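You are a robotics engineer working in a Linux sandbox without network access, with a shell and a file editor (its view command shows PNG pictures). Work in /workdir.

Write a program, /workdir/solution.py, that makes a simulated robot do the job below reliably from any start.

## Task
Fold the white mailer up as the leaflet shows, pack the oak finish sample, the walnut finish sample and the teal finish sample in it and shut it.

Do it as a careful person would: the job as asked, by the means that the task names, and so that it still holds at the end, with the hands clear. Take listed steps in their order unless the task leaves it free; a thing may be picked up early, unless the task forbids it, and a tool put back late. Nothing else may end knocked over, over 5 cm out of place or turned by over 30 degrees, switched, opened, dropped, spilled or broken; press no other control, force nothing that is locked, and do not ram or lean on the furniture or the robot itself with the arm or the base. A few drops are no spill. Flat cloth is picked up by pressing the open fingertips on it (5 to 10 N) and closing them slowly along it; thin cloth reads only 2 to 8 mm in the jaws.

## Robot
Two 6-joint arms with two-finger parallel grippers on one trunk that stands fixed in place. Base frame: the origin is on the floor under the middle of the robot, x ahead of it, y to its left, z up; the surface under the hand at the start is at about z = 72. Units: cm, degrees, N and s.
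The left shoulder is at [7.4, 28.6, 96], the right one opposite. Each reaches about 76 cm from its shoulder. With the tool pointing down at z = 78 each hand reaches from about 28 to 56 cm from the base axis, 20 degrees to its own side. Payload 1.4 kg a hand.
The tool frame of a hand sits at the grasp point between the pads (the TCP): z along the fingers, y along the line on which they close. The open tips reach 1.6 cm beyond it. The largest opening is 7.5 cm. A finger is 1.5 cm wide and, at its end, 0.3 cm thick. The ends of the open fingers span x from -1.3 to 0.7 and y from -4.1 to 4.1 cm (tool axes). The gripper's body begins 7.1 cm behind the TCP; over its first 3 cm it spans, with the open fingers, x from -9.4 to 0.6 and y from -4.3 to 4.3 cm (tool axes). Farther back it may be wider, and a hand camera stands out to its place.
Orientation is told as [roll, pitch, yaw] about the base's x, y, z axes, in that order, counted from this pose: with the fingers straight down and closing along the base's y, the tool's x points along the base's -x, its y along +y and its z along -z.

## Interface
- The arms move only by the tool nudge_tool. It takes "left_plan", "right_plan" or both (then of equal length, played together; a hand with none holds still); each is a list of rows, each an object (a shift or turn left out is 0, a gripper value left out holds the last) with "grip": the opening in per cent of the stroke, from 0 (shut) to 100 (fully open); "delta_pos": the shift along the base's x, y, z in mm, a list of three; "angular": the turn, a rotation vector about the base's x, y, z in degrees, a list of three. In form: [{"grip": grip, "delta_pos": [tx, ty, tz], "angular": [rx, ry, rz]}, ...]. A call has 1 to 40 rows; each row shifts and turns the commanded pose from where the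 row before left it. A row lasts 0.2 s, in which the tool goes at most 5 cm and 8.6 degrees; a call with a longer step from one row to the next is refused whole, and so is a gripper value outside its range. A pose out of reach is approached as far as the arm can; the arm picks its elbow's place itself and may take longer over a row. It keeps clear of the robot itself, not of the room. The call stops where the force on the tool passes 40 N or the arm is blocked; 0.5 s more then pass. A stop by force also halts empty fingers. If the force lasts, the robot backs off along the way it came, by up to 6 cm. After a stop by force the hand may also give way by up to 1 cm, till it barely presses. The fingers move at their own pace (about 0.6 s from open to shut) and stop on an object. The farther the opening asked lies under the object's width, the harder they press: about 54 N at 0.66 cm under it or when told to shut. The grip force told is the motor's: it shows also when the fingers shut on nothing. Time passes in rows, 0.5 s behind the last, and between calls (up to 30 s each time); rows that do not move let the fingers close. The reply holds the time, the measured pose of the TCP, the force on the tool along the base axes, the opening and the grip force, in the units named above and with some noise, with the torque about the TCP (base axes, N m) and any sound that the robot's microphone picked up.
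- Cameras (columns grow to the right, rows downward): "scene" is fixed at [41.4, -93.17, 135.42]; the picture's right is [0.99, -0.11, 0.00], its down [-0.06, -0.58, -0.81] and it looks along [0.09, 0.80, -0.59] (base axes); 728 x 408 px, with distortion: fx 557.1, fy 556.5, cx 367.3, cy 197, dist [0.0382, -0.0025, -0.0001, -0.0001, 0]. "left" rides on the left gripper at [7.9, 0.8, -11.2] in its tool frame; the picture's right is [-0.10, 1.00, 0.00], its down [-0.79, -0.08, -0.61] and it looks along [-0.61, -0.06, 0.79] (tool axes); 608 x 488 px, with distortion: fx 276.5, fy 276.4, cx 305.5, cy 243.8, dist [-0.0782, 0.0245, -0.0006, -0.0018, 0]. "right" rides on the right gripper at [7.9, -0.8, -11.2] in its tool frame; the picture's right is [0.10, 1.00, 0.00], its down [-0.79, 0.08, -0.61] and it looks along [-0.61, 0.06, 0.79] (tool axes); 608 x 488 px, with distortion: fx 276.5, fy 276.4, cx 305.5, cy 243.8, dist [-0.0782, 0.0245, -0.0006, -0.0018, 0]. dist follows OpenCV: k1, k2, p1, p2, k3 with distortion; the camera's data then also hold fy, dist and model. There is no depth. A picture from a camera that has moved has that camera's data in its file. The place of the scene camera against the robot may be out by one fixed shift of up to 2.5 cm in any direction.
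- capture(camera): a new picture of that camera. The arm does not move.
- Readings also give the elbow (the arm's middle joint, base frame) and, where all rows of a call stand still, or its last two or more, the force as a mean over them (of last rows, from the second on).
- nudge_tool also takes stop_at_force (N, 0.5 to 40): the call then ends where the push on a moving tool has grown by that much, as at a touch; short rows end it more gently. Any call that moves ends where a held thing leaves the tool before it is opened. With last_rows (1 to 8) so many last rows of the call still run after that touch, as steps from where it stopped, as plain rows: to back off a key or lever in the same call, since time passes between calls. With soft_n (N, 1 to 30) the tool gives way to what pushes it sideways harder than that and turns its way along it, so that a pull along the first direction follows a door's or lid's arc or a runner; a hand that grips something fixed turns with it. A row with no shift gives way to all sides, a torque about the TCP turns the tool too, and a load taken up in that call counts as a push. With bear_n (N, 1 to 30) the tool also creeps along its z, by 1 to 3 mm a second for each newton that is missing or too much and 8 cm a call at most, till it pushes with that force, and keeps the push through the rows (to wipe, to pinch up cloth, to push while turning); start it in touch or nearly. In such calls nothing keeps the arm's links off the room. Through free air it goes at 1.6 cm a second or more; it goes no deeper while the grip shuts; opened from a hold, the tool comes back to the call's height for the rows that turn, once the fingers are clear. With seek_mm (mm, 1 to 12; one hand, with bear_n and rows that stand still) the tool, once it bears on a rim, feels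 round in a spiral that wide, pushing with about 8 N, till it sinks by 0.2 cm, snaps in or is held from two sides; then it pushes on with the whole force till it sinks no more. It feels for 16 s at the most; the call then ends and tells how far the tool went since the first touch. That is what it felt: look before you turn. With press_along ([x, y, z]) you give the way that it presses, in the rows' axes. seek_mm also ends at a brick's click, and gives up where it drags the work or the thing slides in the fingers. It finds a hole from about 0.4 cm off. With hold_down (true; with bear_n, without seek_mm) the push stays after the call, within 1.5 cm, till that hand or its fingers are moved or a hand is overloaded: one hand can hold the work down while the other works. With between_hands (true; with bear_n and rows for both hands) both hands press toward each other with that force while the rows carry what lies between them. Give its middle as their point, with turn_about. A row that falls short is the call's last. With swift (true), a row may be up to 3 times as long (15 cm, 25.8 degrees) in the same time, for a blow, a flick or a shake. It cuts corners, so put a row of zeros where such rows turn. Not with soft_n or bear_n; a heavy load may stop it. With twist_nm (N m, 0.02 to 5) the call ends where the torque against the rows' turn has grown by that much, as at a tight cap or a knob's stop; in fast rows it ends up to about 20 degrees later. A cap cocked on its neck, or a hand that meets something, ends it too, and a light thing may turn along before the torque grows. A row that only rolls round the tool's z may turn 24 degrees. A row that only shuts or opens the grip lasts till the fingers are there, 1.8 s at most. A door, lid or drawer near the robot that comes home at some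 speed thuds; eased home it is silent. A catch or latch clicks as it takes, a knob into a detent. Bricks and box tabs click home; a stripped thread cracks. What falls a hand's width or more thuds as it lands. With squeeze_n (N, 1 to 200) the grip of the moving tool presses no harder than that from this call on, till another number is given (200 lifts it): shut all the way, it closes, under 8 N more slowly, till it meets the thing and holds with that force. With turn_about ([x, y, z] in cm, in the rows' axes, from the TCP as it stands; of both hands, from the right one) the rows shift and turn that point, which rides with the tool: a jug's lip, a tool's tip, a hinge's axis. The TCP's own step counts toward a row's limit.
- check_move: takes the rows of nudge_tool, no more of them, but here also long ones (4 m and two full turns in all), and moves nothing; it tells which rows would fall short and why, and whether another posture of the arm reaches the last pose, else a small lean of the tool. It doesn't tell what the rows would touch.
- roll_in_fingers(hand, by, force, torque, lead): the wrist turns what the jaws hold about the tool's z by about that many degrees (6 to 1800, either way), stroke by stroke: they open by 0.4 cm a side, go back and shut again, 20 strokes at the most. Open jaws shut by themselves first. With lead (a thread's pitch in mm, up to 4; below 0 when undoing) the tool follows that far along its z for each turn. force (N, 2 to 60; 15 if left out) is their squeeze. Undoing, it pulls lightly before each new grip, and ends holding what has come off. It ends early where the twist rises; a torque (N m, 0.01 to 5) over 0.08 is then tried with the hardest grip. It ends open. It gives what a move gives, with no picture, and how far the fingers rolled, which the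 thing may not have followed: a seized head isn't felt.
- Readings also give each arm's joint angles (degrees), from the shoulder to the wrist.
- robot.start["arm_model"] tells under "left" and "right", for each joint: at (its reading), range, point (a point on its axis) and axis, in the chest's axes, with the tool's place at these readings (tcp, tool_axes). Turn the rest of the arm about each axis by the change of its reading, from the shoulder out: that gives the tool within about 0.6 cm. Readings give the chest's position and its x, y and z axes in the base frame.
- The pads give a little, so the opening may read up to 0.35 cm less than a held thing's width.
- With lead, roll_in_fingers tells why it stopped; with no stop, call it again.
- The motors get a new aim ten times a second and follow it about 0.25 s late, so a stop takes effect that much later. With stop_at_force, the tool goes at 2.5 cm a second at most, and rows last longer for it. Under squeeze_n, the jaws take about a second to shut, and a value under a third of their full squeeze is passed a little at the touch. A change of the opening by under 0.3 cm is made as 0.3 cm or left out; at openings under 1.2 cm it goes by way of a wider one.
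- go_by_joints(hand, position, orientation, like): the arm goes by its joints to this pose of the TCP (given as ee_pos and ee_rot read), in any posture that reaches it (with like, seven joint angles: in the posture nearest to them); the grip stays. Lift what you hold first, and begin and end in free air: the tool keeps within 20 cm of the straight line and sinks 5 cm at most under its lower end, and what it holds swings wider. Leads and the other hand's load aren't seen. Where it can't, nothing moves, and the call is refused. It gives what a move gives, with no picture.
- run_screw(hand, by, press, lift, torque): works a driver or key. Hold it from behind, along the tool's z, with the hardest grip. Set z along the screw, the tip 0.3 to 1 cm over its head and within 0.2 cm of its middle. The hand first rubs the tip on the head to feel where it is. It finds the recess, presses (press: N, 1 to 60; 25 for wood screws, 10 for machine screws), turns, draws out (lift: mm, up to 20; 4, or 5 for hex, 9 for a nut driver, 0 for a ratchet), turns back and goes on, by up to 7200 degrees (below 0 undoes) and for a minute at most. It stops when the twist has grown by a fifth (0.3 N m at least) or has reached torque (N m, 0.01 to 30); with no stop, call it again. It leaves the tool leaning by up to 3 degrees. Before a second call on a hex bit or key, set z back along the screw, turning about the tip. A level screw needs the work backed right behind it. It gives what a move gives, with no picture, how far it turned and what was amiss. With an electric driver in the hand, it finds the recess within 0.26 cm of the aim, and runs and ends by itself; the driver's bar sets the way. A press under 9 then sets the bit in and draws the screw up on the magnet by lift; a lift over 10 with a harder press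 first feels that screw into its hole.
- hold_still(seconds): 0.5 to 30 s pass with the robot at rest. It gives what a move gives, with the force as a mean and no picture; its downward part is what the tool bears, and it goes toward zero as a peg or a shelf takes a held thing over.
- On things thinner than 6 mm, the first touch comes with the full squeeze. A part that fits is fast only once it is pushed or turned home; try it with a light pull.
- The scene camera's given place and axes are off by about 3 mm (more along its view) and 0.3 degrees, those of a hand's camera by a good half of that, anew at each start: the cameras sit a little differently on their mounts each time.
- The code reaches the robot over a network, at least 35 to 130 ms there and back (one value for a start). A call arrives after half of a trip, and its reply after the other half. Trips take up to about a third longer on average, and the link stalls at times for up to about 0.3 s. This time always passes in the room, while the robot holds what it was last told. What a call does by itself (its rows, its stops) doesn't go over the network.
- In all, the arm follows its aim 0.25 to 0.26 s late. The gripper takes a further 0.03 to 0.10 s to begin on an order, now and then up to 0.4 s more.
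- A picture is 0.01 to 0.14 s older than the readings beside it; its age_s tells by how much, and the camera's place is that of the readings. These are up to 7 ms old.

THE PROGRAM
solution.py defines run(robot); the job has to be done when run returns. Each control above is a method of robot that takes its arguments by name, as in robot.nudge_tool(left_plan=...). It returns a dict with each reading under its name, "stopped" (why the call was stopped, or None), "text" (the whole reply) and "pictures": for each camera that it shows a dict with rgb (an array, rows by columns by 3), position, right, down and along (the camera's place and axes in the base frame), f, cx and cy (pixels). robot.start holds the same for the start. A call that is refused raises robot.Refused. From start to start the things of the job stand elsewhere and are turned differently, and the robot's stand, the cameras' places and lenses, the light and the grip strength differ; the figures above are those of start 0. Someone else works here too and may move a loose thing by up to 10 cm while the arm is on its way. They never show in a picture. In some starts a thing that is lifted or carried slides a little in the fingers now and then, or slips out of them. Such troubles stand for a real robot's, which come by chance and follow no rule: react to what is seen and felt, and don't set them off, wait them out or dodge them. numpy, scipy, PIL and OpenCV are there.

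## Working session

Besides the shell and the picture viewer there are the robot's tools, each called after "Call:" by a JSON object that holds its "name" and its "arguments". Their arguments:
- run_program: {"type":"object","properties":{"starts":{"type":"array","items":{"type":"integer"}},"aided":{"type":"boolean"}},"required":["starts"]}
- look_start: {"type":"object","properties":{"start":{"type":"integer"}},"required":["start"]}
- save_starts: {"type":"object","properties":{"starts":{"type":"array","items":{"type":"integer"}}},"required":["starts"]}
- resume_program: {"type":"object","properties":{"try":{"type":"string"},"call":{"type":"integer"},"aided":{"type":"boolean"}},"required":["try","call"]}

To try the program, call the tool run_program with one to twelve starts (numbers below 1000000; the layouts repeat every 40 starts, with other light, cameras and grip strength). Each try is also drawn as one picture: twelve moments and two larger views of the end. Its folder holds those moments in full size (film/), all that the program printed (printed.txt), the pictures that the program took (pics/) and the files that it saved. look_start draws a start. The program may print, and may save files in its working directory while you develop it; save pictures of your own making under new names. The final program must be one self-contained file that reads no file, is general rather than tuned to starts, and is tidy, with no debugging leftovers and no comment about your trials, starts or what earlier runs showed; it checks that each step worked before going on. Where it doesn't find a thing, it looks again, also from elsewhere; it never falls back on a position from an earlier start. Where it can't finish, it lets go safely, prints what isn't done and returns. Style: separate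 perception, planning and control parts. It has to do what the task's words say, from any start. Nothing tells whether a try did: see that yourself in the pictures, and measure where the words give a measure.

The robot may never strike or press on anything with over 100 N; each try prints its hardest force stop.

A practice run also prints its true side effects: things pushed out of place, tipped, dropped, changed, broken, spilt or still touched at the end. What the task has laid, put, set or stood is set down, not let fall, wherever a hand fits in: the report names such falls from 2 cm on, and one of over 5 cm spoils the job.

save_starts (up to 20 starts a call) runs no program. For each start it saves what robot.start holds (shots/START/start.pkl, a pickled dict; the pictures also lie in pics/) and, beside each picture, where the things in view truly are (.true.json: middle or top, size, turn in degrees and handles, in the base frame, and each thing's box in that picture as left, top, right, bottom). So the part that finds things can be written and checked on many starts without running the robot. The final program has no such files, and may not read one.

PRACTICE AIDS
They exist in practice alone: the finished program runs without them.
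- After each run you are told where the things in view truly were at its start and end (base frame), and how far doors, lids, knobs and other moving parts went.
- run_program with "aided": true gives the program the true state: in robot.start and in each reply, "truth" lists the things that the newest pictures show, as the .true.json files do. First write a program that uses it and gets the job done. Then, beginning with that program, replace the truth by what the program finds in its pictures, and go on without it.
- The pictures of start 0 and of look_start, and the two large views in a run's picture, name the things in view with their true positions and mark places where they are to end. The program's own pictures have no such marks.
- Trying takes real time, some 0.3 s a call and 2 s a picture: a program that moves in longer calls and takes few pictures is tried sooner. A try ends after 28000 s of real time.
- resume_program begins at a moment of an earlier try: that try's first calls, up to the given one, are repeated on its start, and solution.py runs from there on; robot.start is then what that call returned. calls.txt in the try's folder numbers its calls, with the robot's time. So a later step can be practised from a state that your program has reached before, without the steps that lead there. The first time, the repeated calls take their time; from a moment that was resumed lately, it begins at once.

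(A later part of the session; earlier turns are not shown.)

```bash
cd /workdir && ls && cat lib1.py
```

```text
blank.py
e1.py
e2.py
e3.py
e4.py
e5.py
e6.py
e6b.py
e7.py
e8.py
fake.py
lg.sh
lg2.sh
lib0.py
lib1.py
mk.sh
model.py
pics
runs
shots
solution.py
start0
tmp
import numpy as np, time, pickle
from scipy.spatial.transform import Rotation as Rot
R0=np.diag([-1.,1,-1])
def rmat(rpy): return Rot.from_euler('xyz',rpy,degrees=True).as_matrix()@R0
def unit(v): v=np.array(v,float); return v/np.linalg.norm(v)
def rot(ax,deg): return Rot.from_rotvec(unit(ax)*deg,degrees=True).as_matrix()
def ori(yaw,lx=0,ly=0): return Rot.from_rotvec([-ly,lx,0],degrees=True).as_matrix()@rmat([0,0,yaw])
def cs(a): return np.cos(np.radians(a)),np.sin(np.radians(a))
def extra(r):
    return ' | '.join(l for l in r['text'].split('\n') if not l.startswith(('t:','left_','right_','chest','stops so far','left joints allow','right joints allow')))
def Hm(R=np.eye(3),p=(0,0,0)):
    T=np.eye(4);T[:3,:3]=R;T[:3,3]=p;return T
class Kin:
    K=np.array([80,80,80,12,10,10.])*100
    def __init__(s,m):
        J=[0,1,3,4,5,6];s.q0=np.array(m['at'])[J];s.lim=np.array(m['range'])[J]
        s.pt=np.array(m['point'])[J]+[0,0,96];s.ax=np.array([unit(m['axis'][j]) for j in J])
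        s.T0=Hm(Rot.from_matrix(np.array(m['tool_axes']).T).as_matrix(),np.array(m['tcp'])+[0,0,96])
    def chain(s,q):
        T=np.eye(4);P=[];A=[];Rs=Rot.from_rotvec(s.ax*(q-s.q0)[:,None],degrees=True).as_matrix()
        for i in range(6):
            P.append(T[:3,:3]@s.pt[i]+T[:3,3]);A.append(T[:3,:3]@s.ax[i]);T=T@Hm(Rs[i],s.pt[i]-Rs[i]@s.pt[i])
        return T@s.T0,np.array(P),np.array(A)
    def ik(s,T,q):
        for k in range(30):
            F,P,A=s.chain(q)
            e=np.r_[T[:3,3]-F[:3,3],20*Rot.from_matrix(T[:3,:3]@F[:3,:3].T).as_rotvec()]
            if np.linalg.norm(e)<0.01: break
            Jm=np.vstack([np.cross(A,F[:3,3]-P).T,20*A.T])
            d=np.degrees(np.linalg.solve(Jm.T@Jm+0.5*np.eye(6),Jm.T@e));d*=min(1,25/np.abs(d).max())
            q=np.clip(q+d,s.lim[:,0],s.lim[:,1])
        return q
    def shape(s,p,R,f,tip,q):
        q=s.ik(Hm(R,p),q);T,P,A=s.chain(q)
        D=s.chain(q+np.degrees(np.cross(A,tip-P)@f/s.K))[0]
        return p+D[:3,3]-T[:3,3],D[:3,:3]@T[:3,:3].T@R
def at(tip,R,g=0,side=None,f=None):
    """tip: place of the fingertip(s); side: direction (box frame) of the finger whose pad end is meant"""
    off=np.array([0,0,1.6])
    if side is not None: off[1]=np.sign(R[:,1]@np.array(side,float))*g/2
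    return (np.array(tip,float)-R@off,R,g,None if f is None else (np.array(f,float),np.array(tip,float)))
class Abort(Exception): pass
class B:
    def __init__(s,robot):
        s.fake=type(robot).__name__=='Fake'; s.r=robot; s.last=robot.start; s.want={}; s.A={}; s.kin={h:Kin(AM[h]) for h in ('left','right')}; s.pics=[]; s.rec=[]; s.T={}
        s.cmd={h:s.meas(h) for h in ('left','right')}; s.g={h:s.last[h+'_opening'] for h in s.cmd}
        s.note(robot.start); s.sync()
    def sync(s):
        m=s.T.get('white mailer')
        if m: s.o=np.array(list(m['centre'][:2])+[72.0]); s.Q=rot([0,0,1],m['yaw']+90)
    def meas(s,h): return np.array(s.last[h+'_ee_pos']),rmat(s.last[h+'_ee_rot'])
    def log(s,*a): print(*a,file=open('log.txt','a'))
    def note(s,r):
        s.now={}
        for t in r.get('truth',[]): s.T[t['name']]=t; s.now[t['name']]=t
    def ang(s,n): return s.T.get('white mailer '+n,{}).get('now',np.nan)
    def angles(s):
        m=s.now.get('white mailer',{})
        return (f"M{np.round(s.Q.T@(np.array(m['centre'])-s.o),1)} {m['yaw']:.0f} t{m['tilt']} " if m else '')+' '.join(''.join(w[0] for w in n.split()[2:])+'=%.0f'%t['now'] for n,t in sorted(s.now.items()) if 'now' in t and abs(t['now'])>=0.5)
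    def cap(s,*cs):
        for c in cs:
            r=s.r.capture(camera=c); s.note(r); s.pics.append((c,s.last,r))
            s.log('   pic',len(s.pics)-1,c,s.angles())
    def here(s,h,d=(0,0,0),g=None):
        p,R=s.cmd[h]; return (s.Q.T@(p-s.o)+d,s.Q.T@R,s.g[h] if g is None else g,None)
    def go(s,tag='',v=3.5,w=8.0,wait=0,world=False,free=None,**kw):
        tg={h:kw.pop(k) for h,k in (('left','L'),('right','R')) if k in kw}
        tg={h:(t if isinstance(t,list) else [t]) for h,t in tg.items()}
        rows={h:[] for h in tg}
        for k in range(max(len(t) for t in tg.values())):
            n=1;D={}
            for h,ts in tg.items():
                q,Q,g,f=ts[min(k,len(ts)-1)]
                if not world: q,Q=s.o+s.Q@q,s.Q@Q
                s.want[h]=(q,Q)
                if f is not None: q,Q=s.kin[h].shape(q,Q,s.Q@f[0],s.o+s.Q@f[1],np.delete(s.last[h+'_joint angles'],2))
                p,R=s.cmd[h]
                rv=Rot.from_matrix(Q@R.T).as_rotvec(degrees=True)
                n=max(n,int(np.ceil(np.linalg.norm(q-p)/v)),int(np.ceil(np.linalg.norm(rv)/w)))
                D[h]=(q-p,rv,s.g[h],g); s.cmd[h]=(q,Q); s.g[h]=g
            for h in tg:
                d,rv,g0,g=D[h]
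                rows[h]+=[dict(delta_pos=(d*10/n).tolist(),angular=(rv/n).tolist(),grip=float(np.clip((g0+(g-g0)*(i+1)/n)/0.075,0,100))) for i in range(n)]
        for h in tg: rows[h]+=[{'delta_pos':[0,0,0]}]*wait
        n=len(next(iter(rows.values())))
        if s.fake: s.r.tag=tag; s.r.obst=None if free is None else {k:v@s.Q.T+s.o for k,v in slabs(s.A).items() if k not in free.split()}
        for i in range(0,n,40):
            s.last=r=s.r.nudge_tool(**{h+'_plan':rows[h][i:i+40] for h in tg},**kw); s.note(r)
            if r['stopped'] or 'short by' in r['text']: break
        s.rec.append((tag,dict(s.cmd),r))
        s.log(tag,'t',r['t'],s.angles(),extra(r))
        for h in tg:
            p,R=s.meas(h)
            s.log('     ',h[0],np.round(s.Q.T@(p+R[:,2]*1.6-s.o),1),'e',np.round(s.Q.T@(p+1.6*R[:,2]-s.want[h][0]-1.6*s.want[h][1][:,2]),1),'F',r[h+'_force'],'o',r[h+'_opening'],r[h+'_finger_force'])
        if r['stopped']: s.cmd={h:s.meas(h) for h in s.cmd}
        if 'short by' in r['text'] or r['stopped'] and tag not in ('hold','touch'): raise Abort
        return r
    def save(s): pickle.dump(s.pics,open('log.pkl','wb'));pickle.dump(s.rec,open('rec.pkl','wb'))
def run(robot):
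    b=B(robot)
    try: main(b)
    except Abort: b.cap('scene','left','right')
    finally: b.save()
AM={'left': {'at': [45.83, 20.93, 0.0, 90.2, 68.76, 90.23, 45.78], 'range': [[-148.0, 173.0], [-88.0, 118.0], [0.0, 0.0], [2.0, 175.0], [-88.0, 88.0], [2.0, 178.0], [-118.0, 118.0]], 'point': [[6.0, 30.0, -4.09], [7.39, 28.56, 0.0], [7.39, 28.56, 0.0], [13.96, 21.8, 24.66], [31.39, 3.86, 21.43], [34.16, 1.02, 14.04], [31.42, 3.85, 10.5]], 'axis': [[0.0, 0.0, -1.0], [0.7172, 0.6968, 0.0], [0.0, 0.0, 0.0], [0.7172, 0.6968, 0.0], [0.7172, 0.6968, 0.0], [0.6968, -0.7172, 0.002], [-0.0043, -0.0013, 1.0]], 'slides': [False, False, False, False, False, False, False], 'tcp': [27.08, 3.88, -2.62], 'tool_axes': [[-1.0, 0.0009, -0.0043], [0.0009, 1.0, 0.0013], [0.0043, 0.0013, -1.0]]}, 'right': {'at': [11.76, 7.69, 0.0, 102.08, 70.19, 89.71, 11.87], 'range': [[-148.0, 173.0], [-88.0, 118.0], [0.0, 0.0], [2.0, 175.0], [-88.0, 88.0], [2.0, 178.0], [-118.0, 118.0]], 'point': [[6.0, -30.0, -4.09], [7.96, -29.59, 0.0], [7.96, -29.59, 0.0], [11.42, -28.87, 26.16], [35.98, -23.76, 23.52], [39.85, -22.95, 16.12], [35.98, -23.74, 12.59]], 'axis': [[0.0, 0.0, 1.0], [-0.2038, 0.979, 0.0], [0.0, 0.0, 0.0], [-0.2038, 0.979, 0.0], [-0.2038, 0.979, 0.0], [-0.979, -0.2038, -0.0006], [-0.0004, 0.0051, -1.0]], 'slides': [False, False, False, False, False, False, False], 'tcp': [31.57, -23.66, -0.51], 'tool_axes': [[-1.0, 0.002, 0.0004], [0.002, 1.0, 0.0051], [-0.0004, 0.0051, -1.0]]}}

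Z=np.array([0,0,1.])
HN=dict(L='left',R='right')
def dz(b,H):
    p,R=b.meas(HN[H]);q,Q=b.want[HN[H]];return p[2]+1.6*R[2,2]-q[2]-1.6*Q[2,2]
def hold(b,H,xy,P,N=20,g=0,z0=6):
    b.go('hold0',**{H:[at([*xy,z0],P,g),at([*xy,1.8],P,g)]})
    for k in range(2):
        if not b.go('hold',**{H:[at([*xy,0.3],P,g),at([*xy,0.3],P,g,f=-N*Z)]},v=0.7)['stopped']: break
    return lambda f=np.zeros(3):at([*xy,0.3],P,g,f=f-N*Z)
def lift(b,H,hinge,n,L,P,name,hd,g=0,F=4.5,up=1.0,top=40,tries=1,v=1.5,cf=0.3,k_=3):
    n=np.array(n,float);t=0.25 if g==0 else 0;O='R' if H=='L' else 'L'
    A=lambda r,z,f=None:at(np.array(hinge,float)+n*(r+t)+Z*z,P,g,n,f)
    def arc(a,F,up): c,s=cs(a);return A(L*c,L*s,-F*(n*c+Z*s)+up*(Z*c-n*s))
    for k in range(tries):
        b.go('over',**{H:[A(L+1,3.5),A(L+1,1.3)]})
        b.go('down',**{H:A(L+1,-0.5)},v=0.7)
        b.go('push',**{H:A(L,0,-F*n-4*Z),O:hd(cf*F*n)},v=1.0)
        for a in np.linspace(0,top,3*k_+1)[1:].reshape(-1,3): b.go('rise',**{H:[arc(x,F,up) for x in a]},v=v)
        b.go('ease',**{H:arc(top,-3,1),O:hd()},v=1.5)
        b.log('RES',k,name,[b.ang(m) for m in name])
        if b.fake or sum(b.ang(m) for m in name)>8: return True
        b.go('back',**{H:A(L+1.3,5)})
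def pol(hinge,n,a,r,off=0):
    """point at radius r on a flap (flat direction n) turned up by a, off toward its outer face"""
    c,s=cs(a);n=np.array(n,float);return np.array(hinge,float)+0.15*Z+r*(n*c+Z*s)+off*(n*s-Z*c)
def tipe(b,H):
    p,R=b.meas(HN[H]);q,Q=b.want[HN[H]];return b.Q.T@(p+1.6*R[:,2]-q-1.6*Q[:,2])
def flick(b,H,hinge,n,L,P,hd,top,F=7.5,v=1.5,tries=4,ff=0.3):
    n=np.array(n,float);O='R' if H=='L' else 'L'
    A=lambda r,z,f=None:at(np.array(hinge,float)+n*r+Z*z,P,7.5,n,f)
    def arc(a,F,up): c,s=cs(a);return A(L*c,L*s,-F*(n*c+Z*s)+up*(Z*c-n*s))
    for k in range(tries):
        b.go('over',**{H:[A(L+1.3,3.5),A(L+1.3,1.3)]})
        b.go('down',**{H:A(L+1.3,-0.5)},v=0.7)
        b.go('push',**{H:A(L,0,-F*n-0.6*F*Z),O:hd(ff*F*n)},v=1.0)
        b.go('rise',**{H:[arc(a,F,1) for a in np.arange(np.degrees(2/L),top+1,np.degrees(1.4/L))]},v=v)
        c,s=cs(top);e=tipe(b,H)@(n*c+Z*s)
        b.log('RES',k,round(e,2))
        b.go('ease',**{H:arc(top,-3,1),O:hd()},v=1.5)
        if b.fake or e>-1.3: return True
        b.go('back',**{H:[A(L+1.3,max(5,L*s)),A(L+1.3,5)]})
def tipm(b,H):
    p,R=b.meas(HN[H]);return b.Q.T@(p+1.6*R[:,2]-b.o)
def swing(b,H,hinge,n,a0,a1,r,pose,F0,Fmax,tag='sw',u=Z,step=14,off=0.4,v=1.5):
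    """push a flap round its hinge; the push follows the angle that the fingertip has reached"""
    n=np.array(n,float);u=np.array(u,float);hinge=np.array(hinge,float);a=a0;F=F0;cr=0;stall=0
    rr=r if callable(r) else (lambda a:r)
    for k in range(24):
        t=min(a+step,a1);c,s=cs(t);cm,sm=cs((a+t)/2)
        p=hinge+(rr(t)+cr)*(n*c+u*s)+off*(n*s-u*c)
        b.go(tag,**{H:at(p,pose(t),f=F*(u*cm-n*sm))},v=v)
        d=(p if b.fake else tipm(b,H))-hinge;rm=np.hypot(d@n,d@u);am=(np.degrees(np.arctan2(d@u,d@n)+off/rm)+60)%360-60
        lag=np.radians(t-am)*rm;stall=stall+1 if F>=Fmax and am<a+2 else 0
        F=np.clip(F+1.2*lag,0,Fmax);cr=np.clip(cr+0.6*(rr(am)-rm),-1.5,1.5);a=am
        b.log('   am %.0f rm %.1f F %.1f'%(am,rm,F))
        if a>=a1-3 or stall>=1: break
    return a
J1=dict(L=np.array([6,30,96.]),R=np.array([6,-30,96.]))
def reach(H,p,R,rmax=50.5):
    d=unit((J1[H]-p)*[1,1,0])
    for a in range(0,60,2):
        Q=rot(np.cross(Z,d),a)@R
        if np.linalg.norm(p+Q@[-4.35,0,-25.65]-J1[H])<rmax: break
    return Q
def heading(b): return np.degrees(np.arctan2(b.Q[1,0],b.Q[0,0]))
def stroke(b,c1,turn,N=4.5):
    c0=b.o.copy();c1=np.array([*c1,72.]);b.Q=np.eye(3);b.o=np.zeros(3);T={};n=8
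    for H,sg in (('L',1),('R',-1)):
        P=[c0+(c1-c0)*t+rot(Z,turn*(t-.5))@[0,sg*11,0.3] for t in np.linspace(0,1,n+1)]
        T[H]=(P,[reach(H,p,ori(0,0,sg*12)) for p in P])
    W=lambda i,z=0,f=None:{H:at(P[i]+Z*z,R[i],f=None if f is None else f*unit(P[max(i,1)]-P[max(i,1)-1])-N*Z) for H,(P,R) in T.items()}
    seq=lambda *ws:{H:[w[H] for w in ws] for H in T}
    b.go('over',**seq(W(0,8),W(0,1.5)))
    b.go('down',**seq(W(0),W(0,0,0)),v=0.8)
    b.go('drag',**seq(*[W(i,0,0.4*N) for i in range(n+1)]),v=2,wait=1)
    goal={H:T[H][0][n].copy() for H in T}
    for k in range(3):
        e={H:(goal[H]-T[H][0][n]-tipe(b,H))*[1,1,0] for H in T}
        if max(map(np.linalg.norm,e.values()))<0.4: break
        for H in T: T[H][0][n]+=e[H]*1.2
        b.go('fix',**seq(W(n,0,0.4*N)),v=1,wait=1)
    for H in T: T[H][0][n]=goal[H]
    b.go('up',**seq(W(n,0,0),W(n,1.5),W(n,6)),v=2.5)
    b.cap('scene');b.sync()
def place(b,xy,hd):
    for k in range(4):
        turn=hd-heading(b);n=int(np.ceil(abs(turn)/66))
        if abs(turn)<7 and np.linalg.norm(b.o[:2]-xy)<1.5: break
        c=np.array(xy,float) if n<=1 else np.array([xy[0],max(xy[1]+7,b.o[1])])
        stroke(b,c,turn/max(n,1))
        if b.fake: b.r.T['white mailer'].update(centre=[*c,72.1],yaw=b.r.T['white mailer']['yaw']+turn/max(n,1));b.sync()
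def lean(a,d,yaw):
    """lean by a toward direction d (deg); yaw counted from d"""
    c,s=cs(d);return ori(d+yaw,a*c,a*s)
```

```bash
cd /workdir && cat blank.py && echo ------- && cat e7.py && echo ------- && cat e8.py && echo ------ && cat mk.sh lg.sh lg2.sh
```

```text
def _rect(x0,x1,y0,y1): return [(x0,y0),(x1,y0),(x1,y1),(x0,y1)]
def _panels():
    P={'base':(None,None,None,_rect(-5.65,5.65,-9.83,9.83)),
       'fw':('base',(-1,0),5.65,_rect(-12.13,-5.65,-9.49,9.49)),
       'bw':('base',(1,0),5.65,_rect(5.65,12.12,-9.49,9.49)),
       'lid':('bw',(1,0),12.12,_rect(12.12,23.12,-8.75,8.75)),
       'tuck':('lid',(1,0),23.12,[(23.12,-8.35),(27.3,-8.35),(28.45,-7.85),(28.94,-6.7),(28.94,6.7),(28.45,7.85),(27.3,8.35),(23.12,8.35)])}
    for k,s in (('l',1),('r',-1)):
        ear=[(11.9,9.49),(11.8,12.1),(10.3,14.8),(6.4,14.8),(5.95,14.6),(5.9,9.49)]
        P[k+'fe']=('fw',(0,s),9.49,[(-x,s*y) for x,y in ear])
        P[k+'be']=('bw',(0,s),9.49,[(x,s*y) for x,y in ear])
        P[k+'ow']=('base',(0,s),9.83,_rect(-5.7,5.7,s*9.83,s*16.33))
        P[k+'wt']=(k+'ow',(0,s),16.33,_rect(-5.35,5.35,s*16.33,s*17.0))
        P[k+'iw']=(k+'wt',(0,s),17.0,[(-5.35,s*17.0),(5.35,s*17.0),(5.15,s*23.44),(-5.15,s*23.44)])
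        P[k+'lw']=('lid',(0,s),8.75,[(x,s*y) for y,x in [(8.75,22.5),(14.35,20.6),(14.35,17.4),(13.5,15.2),(11.75,13.4),(10.2,12.65),(8.75,12.4)]])
    return P
PANELS=_panels()
def frames(A):
    T={'base':np.eye(4)}
    for k,(par,n,d,_) in PANELS.items():
        if par:
            n=np.array([*n,0.]);R=rot(np.cross(n,[0,0,1]),A.get(k,0));p=n*d+[0,0,.15]
            T[k]=T[par]@Hm(R,p-R@p)
    return T
def slabs(A):
    T=frames(A)
    return {k:np.array([[x,y,z,1] for x,y in PANELS[k][3] for z in (0,.3)])@T[k][:3].T for k in T}
-------
def walls(b):
    X=np.array([1.,0,0]);y=-3.5
    HL=lambda l:lean(l,np.interp(l,[15,50],[-4,5]),-90)
    FP=ori(-102,-11,5)
    b.go('park',R=at([-15,y,7],FP,7.5,-X),L=at([10.3,0,8],HL(57)))
    hd=hold(b,'L',(10.3,0),HL(57),12)
    if not flick(b,'R',[5.65,y,0],-X,17.78,FP,hd,42,ff=0.2): raise Abort
    HB=[5.65,y,0];HF=[-5.65,y,0]
    P=lambda l:lean(l,170,90)
    b.go('out',R=[at([-14,y,14],P(10)),at([-15,y,3],P(35)),at([-13.5,y,1.0],P(42)),at([-10.7,y,1.2],P(42))],v=2.5)
    ru=lambda a:np.interp(a,[5,30,80,120],[16.3,16,12,10.5]);pu=lambda a:P(np.interp(a,[5,60,100,140],[42,50,45,40]))
    up=lambda a:(pol(HB,-X,a,ru(a),0.4),pu(a))
    b.go('up',R=[at(*up(a)) for a in np.arange(8,80,7)],v=2.5)
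    swing(b,'R',HB,-X,76,134,ru,pu,3,5,step=12,v=2.5)
    b.note(b.r.hold_still(seconds=6))
    b.go('dn',R=[at(*up(a)) for a in np.arange(124,66,-7)],v=2.5)
    lt=lambda a:at(pol([5.65,0,0],-X,a,np.interp(a,[0,50,90],[4.65,11,13]),-0.15),HL(np.interp(a,[0,40,90],[22,25,50])))
    b.go('rel',L=[at([10.3,0,0.3],HL(57)),at([10.5,0,4],HL(55)),lt(90)],v=2)
    As=np.arange(75,0,-7.)
    b.go('rock',L=[lt(a) for a in As],R=[at(up(a-9)[0]*[1,1,0]+Z*max(1.3,up(a-9)[0][2]),up(a-9)[1]) for a in As[:-1]]+[at([-10.6,y,1.3],P(42))],v=1.5)
    H2=lean(22,0,-90)
    b.go('hold',L=[at([1,0,0.3],H2),at([1,0,0.3],H2,f=-19*Z)],v=0.7)
    b.cap('scene');b.sync()
    pf=lambda a:P(np.interp(a,[30,60,110,140],[42,30,32,38]))
    swing(b,'R',HF,-X,20,148,lambda a:np.interp(a,[30,140],[5.2,4.8]),pf,5.5,8.5,step=16)
    b.note(b.r.hold_still(seconds=15));b.log(b.angles())
    b.go('rel',R=[at(pol(HF,-X,a,4.8,0.4),pf(a)) for a in np.arange(140,69,-10)]+[at([-9.5,y,4],P(40)),at([-8.5,0,1.2],P(50)),at([-6.5,0,1.0],P(50))],v=2.5)
    b.A=dict(fw=84,bw=62)
    b.go('rel',L=[at([1,0,0.3],H2),at([2,0,3],H2),at([4,0,12],H2)],v=2.5)
    S=lambda l:lean(l,5,-90)
    b.go('over',L=[at([8,0,24],ori(-80,15,22)),at([21,0,24],ori(-80,25,25)),at([20,0,14],ori(-82,42,15)),at([14,0,8],S(55))],v=4.5,free='fw')
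    pb=lambda a:S(np.interp(a,[60,140],[55,25]))
    swing(b,'L',[5.65,0,0],X,58,148,7.3,pb,2.5,5,step=16)
    b.cap('scene');b.note(b.r.hold_still(seconds=20));b.log(b.angles())
    b.go('rel',L=[at(pol([5.65,0,0],X,a,7.3,0.4),pb(a)) for a in np.arange(140,65,-10)]+[at([13,0,8],S(45))],v=2.5)
    b.go('rel',R=[at([-9,0,2],P(48)),at([-13,y,12],P(20))],v=2.5)
    b.cap('scene');b.sync();b.log(b.angles())
    b.A=dict(fw=84,bw=80)
    b.go('away',R=at([30,-30,92],ori(0),0),world=True)
    b.go('away',L=[at([16,0,26],ori(-80,20,25)),at([-2,0,26],ori(-85,0,25)),at([-7,8,17],ori(-90,-6,22))],free='')
def main(b): walls(b)
-------
X=np.array([1.,0,0]);Y=np.array([0,1.,0])
def side(s,psi,lo,lr=0): return ori(-s*psi,-lr,s*lo)
def gripfront(b,s,lo,fw):
    H='L' if s>0 else 'R';p=pol([-5.65,s*5,0],-X,fw,3.4);P=lambda t:rot(Y,-t)@side(s,90,lo)
    t=90-fw;up=-P(t)[:,2]
    b.go('g0',**{H:[at(p+[-1,s*4,12],P(t),5),at(p+up*5,P(t),5),at(p,P(t),5)]},v=2.5,free='fw')
    b.go('g1',**{H:at(p,P(t),0)},wait=3,squeeze_n=25)
    p=np.array([-5.65,s*5,3.55])
    return lambda N=0,f=np.zeros(3),t=0:at(p,P(t),0,f=f-N*Z)
def carry(b,H,hd,xy,head,n=12):
    o0=b.o.copy();h0=heading(b);o1=np.array([*xy,72.]);W=[]
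    p,R,g,f=hd(1.5)
    for t in np.linspace(0,1,n+1):
        Q=rot(Z,h0+(head-h0)*t);o=o0+(o1-o0)*min(1,t*1.5)
        W.append((b.Q.T@(o+Q@p-b.o),b.Q.T@Q@R,0,(f[0],b.Q.T@(o+Q@f[1]-b.o))))
    b.go('carry',**{H:W},v=1.5,w=5,wait=2);b.o=o;b.Q=Q
    if b.fake: b.r.T['white mailer'].update(centre=[*xy,72.1],yaw=head-90)
def letgo(b,s,hd,lo):
    H='L' if s>0 else 'R';p,R,g,f=hd()
    b.go('open',**{H:[(p,R,0,None),(p,R,3,None)]},wait=2)
    b.go('off',**{H:[(p-R[:,2]*5,R,3,None),(p+[-1,s*6,12],R,3,None)]},free='fw')
def ear(b,s,e):
    H='L' if s>0 else 'R';k='lr'[s<0]+('be' if e>0 else 'fe');w=b.A['bw' if e>0 else 'fw'];z=3.0
    hinge=np.array([e*(5.65+z/np.tan(np.radians(w))),s*9.49,z]);n=s*Y;u=-e*X
    if e>0: pose=lambda a:side(s,*[np.interp(a,[0,50,90,140],v) for v in ([10,35,65,80],[48,42,32,25],[0,8,15,15])])
    else: pose=lambda a:side(s,80,25)
    p=hinge+4.1*n-2.2*u
    b.go('e0',**{H:[at(p+5*n+[0,0,9],pose(0)),at(p+5*n+[0,0,2],pose(0)),at(p,pose(0))]},free='')
    a=swing(b,H,hinge,n,0,150,4.0,pose,1.8,3.5,k,u=u,off=0.8,step=20)
    b.note(b.r.hold_still(seconds=6));b.A[k]=78
    P=lambda a:at(hinge+4*(n*cs(a)[0]+u*cs(a)[1])+0.9*(n*cs(a)[1]-u*cs(a)[0]),pose(max(a,90)))
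    b.go('e1',**{H:[P(a) for a in (125,100,75,60)]},v=2.5)
    b.go('e2',**{H:at([0,s*17,11],pose(90))},free=k)
def main(b):
    if b.fake:
        b.go('init',L=at([13,2,8],lean(50,12,-90)),R=at([-13,-3.5,12],lean(20,170,90)))
    b.A=dict(fw=70,bw=78)
    b.go('away',R=at([30,-30,92],ori(0),0),world=True)
    b.go('away',L=[at([16,12,14],ori(-78,40,25)),at([12,19,20],ori(-80,10,25)),at([-2,17,18],ori(-90,0,25))],free='')
    hd=gripfront(b,1,25,70)
    carry(b,'L',hd,(40,12),0)
    b.cap('scene');b.sync();b.A['fw']=90
    b.go('hold',L=hd(12),v=1)
    ear(b,-1,1);ear(b,-1,-1);b.cap('scene')
    letgo(b,1,hd,30);b.cap('scene');b.sync();b.A['fw']=75
    hd=gripfront(b,-1,30,75);b.go('hold',R=hd(12),v=1);b.A['fw']=90
    b.cap('scene');b.sync()
    ear(b,1,1);ear(b,1,-1);b.cap('scene')
    letgo(b,-1,hd,30);b.cap('scene','left','right');b.log(b.angles())
------
#!/bin/bash
cd /workdir; e=$1; shift; cat lib1.py blank.py $e.py > solution.py; python fake.py "$@"
#!/bin/bash
d=$(ls -d /workdir/runs/* | tail -1); tail -n +${1:-1} $d/log.txt | awk '/^      [lr] /{printf " |%s",$0;next}{printf "\n%s",$0}' | sed 's/  */ /g; s/\[ /[/g; s/, / /g; s/ o 0.0 [0-9.]*//g' | cut -c1-${2:-260}; echo
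#!/bin/bash
/workdir/lg.sh 1 400 | grep -v -E '^(down|hold0|park| pic)' | sed -E 's/ \| [lr] \[[^]]*\] e/ e/g; s/ t [0-9.]+ / /; s/ [a-z]+=-?[0-2]\b//g; s/ t0//' | cut -c1-${1:-170} | awk '/^ am/{printf "%s",$0;next}{printf "\n%s",$0}'; echo
```

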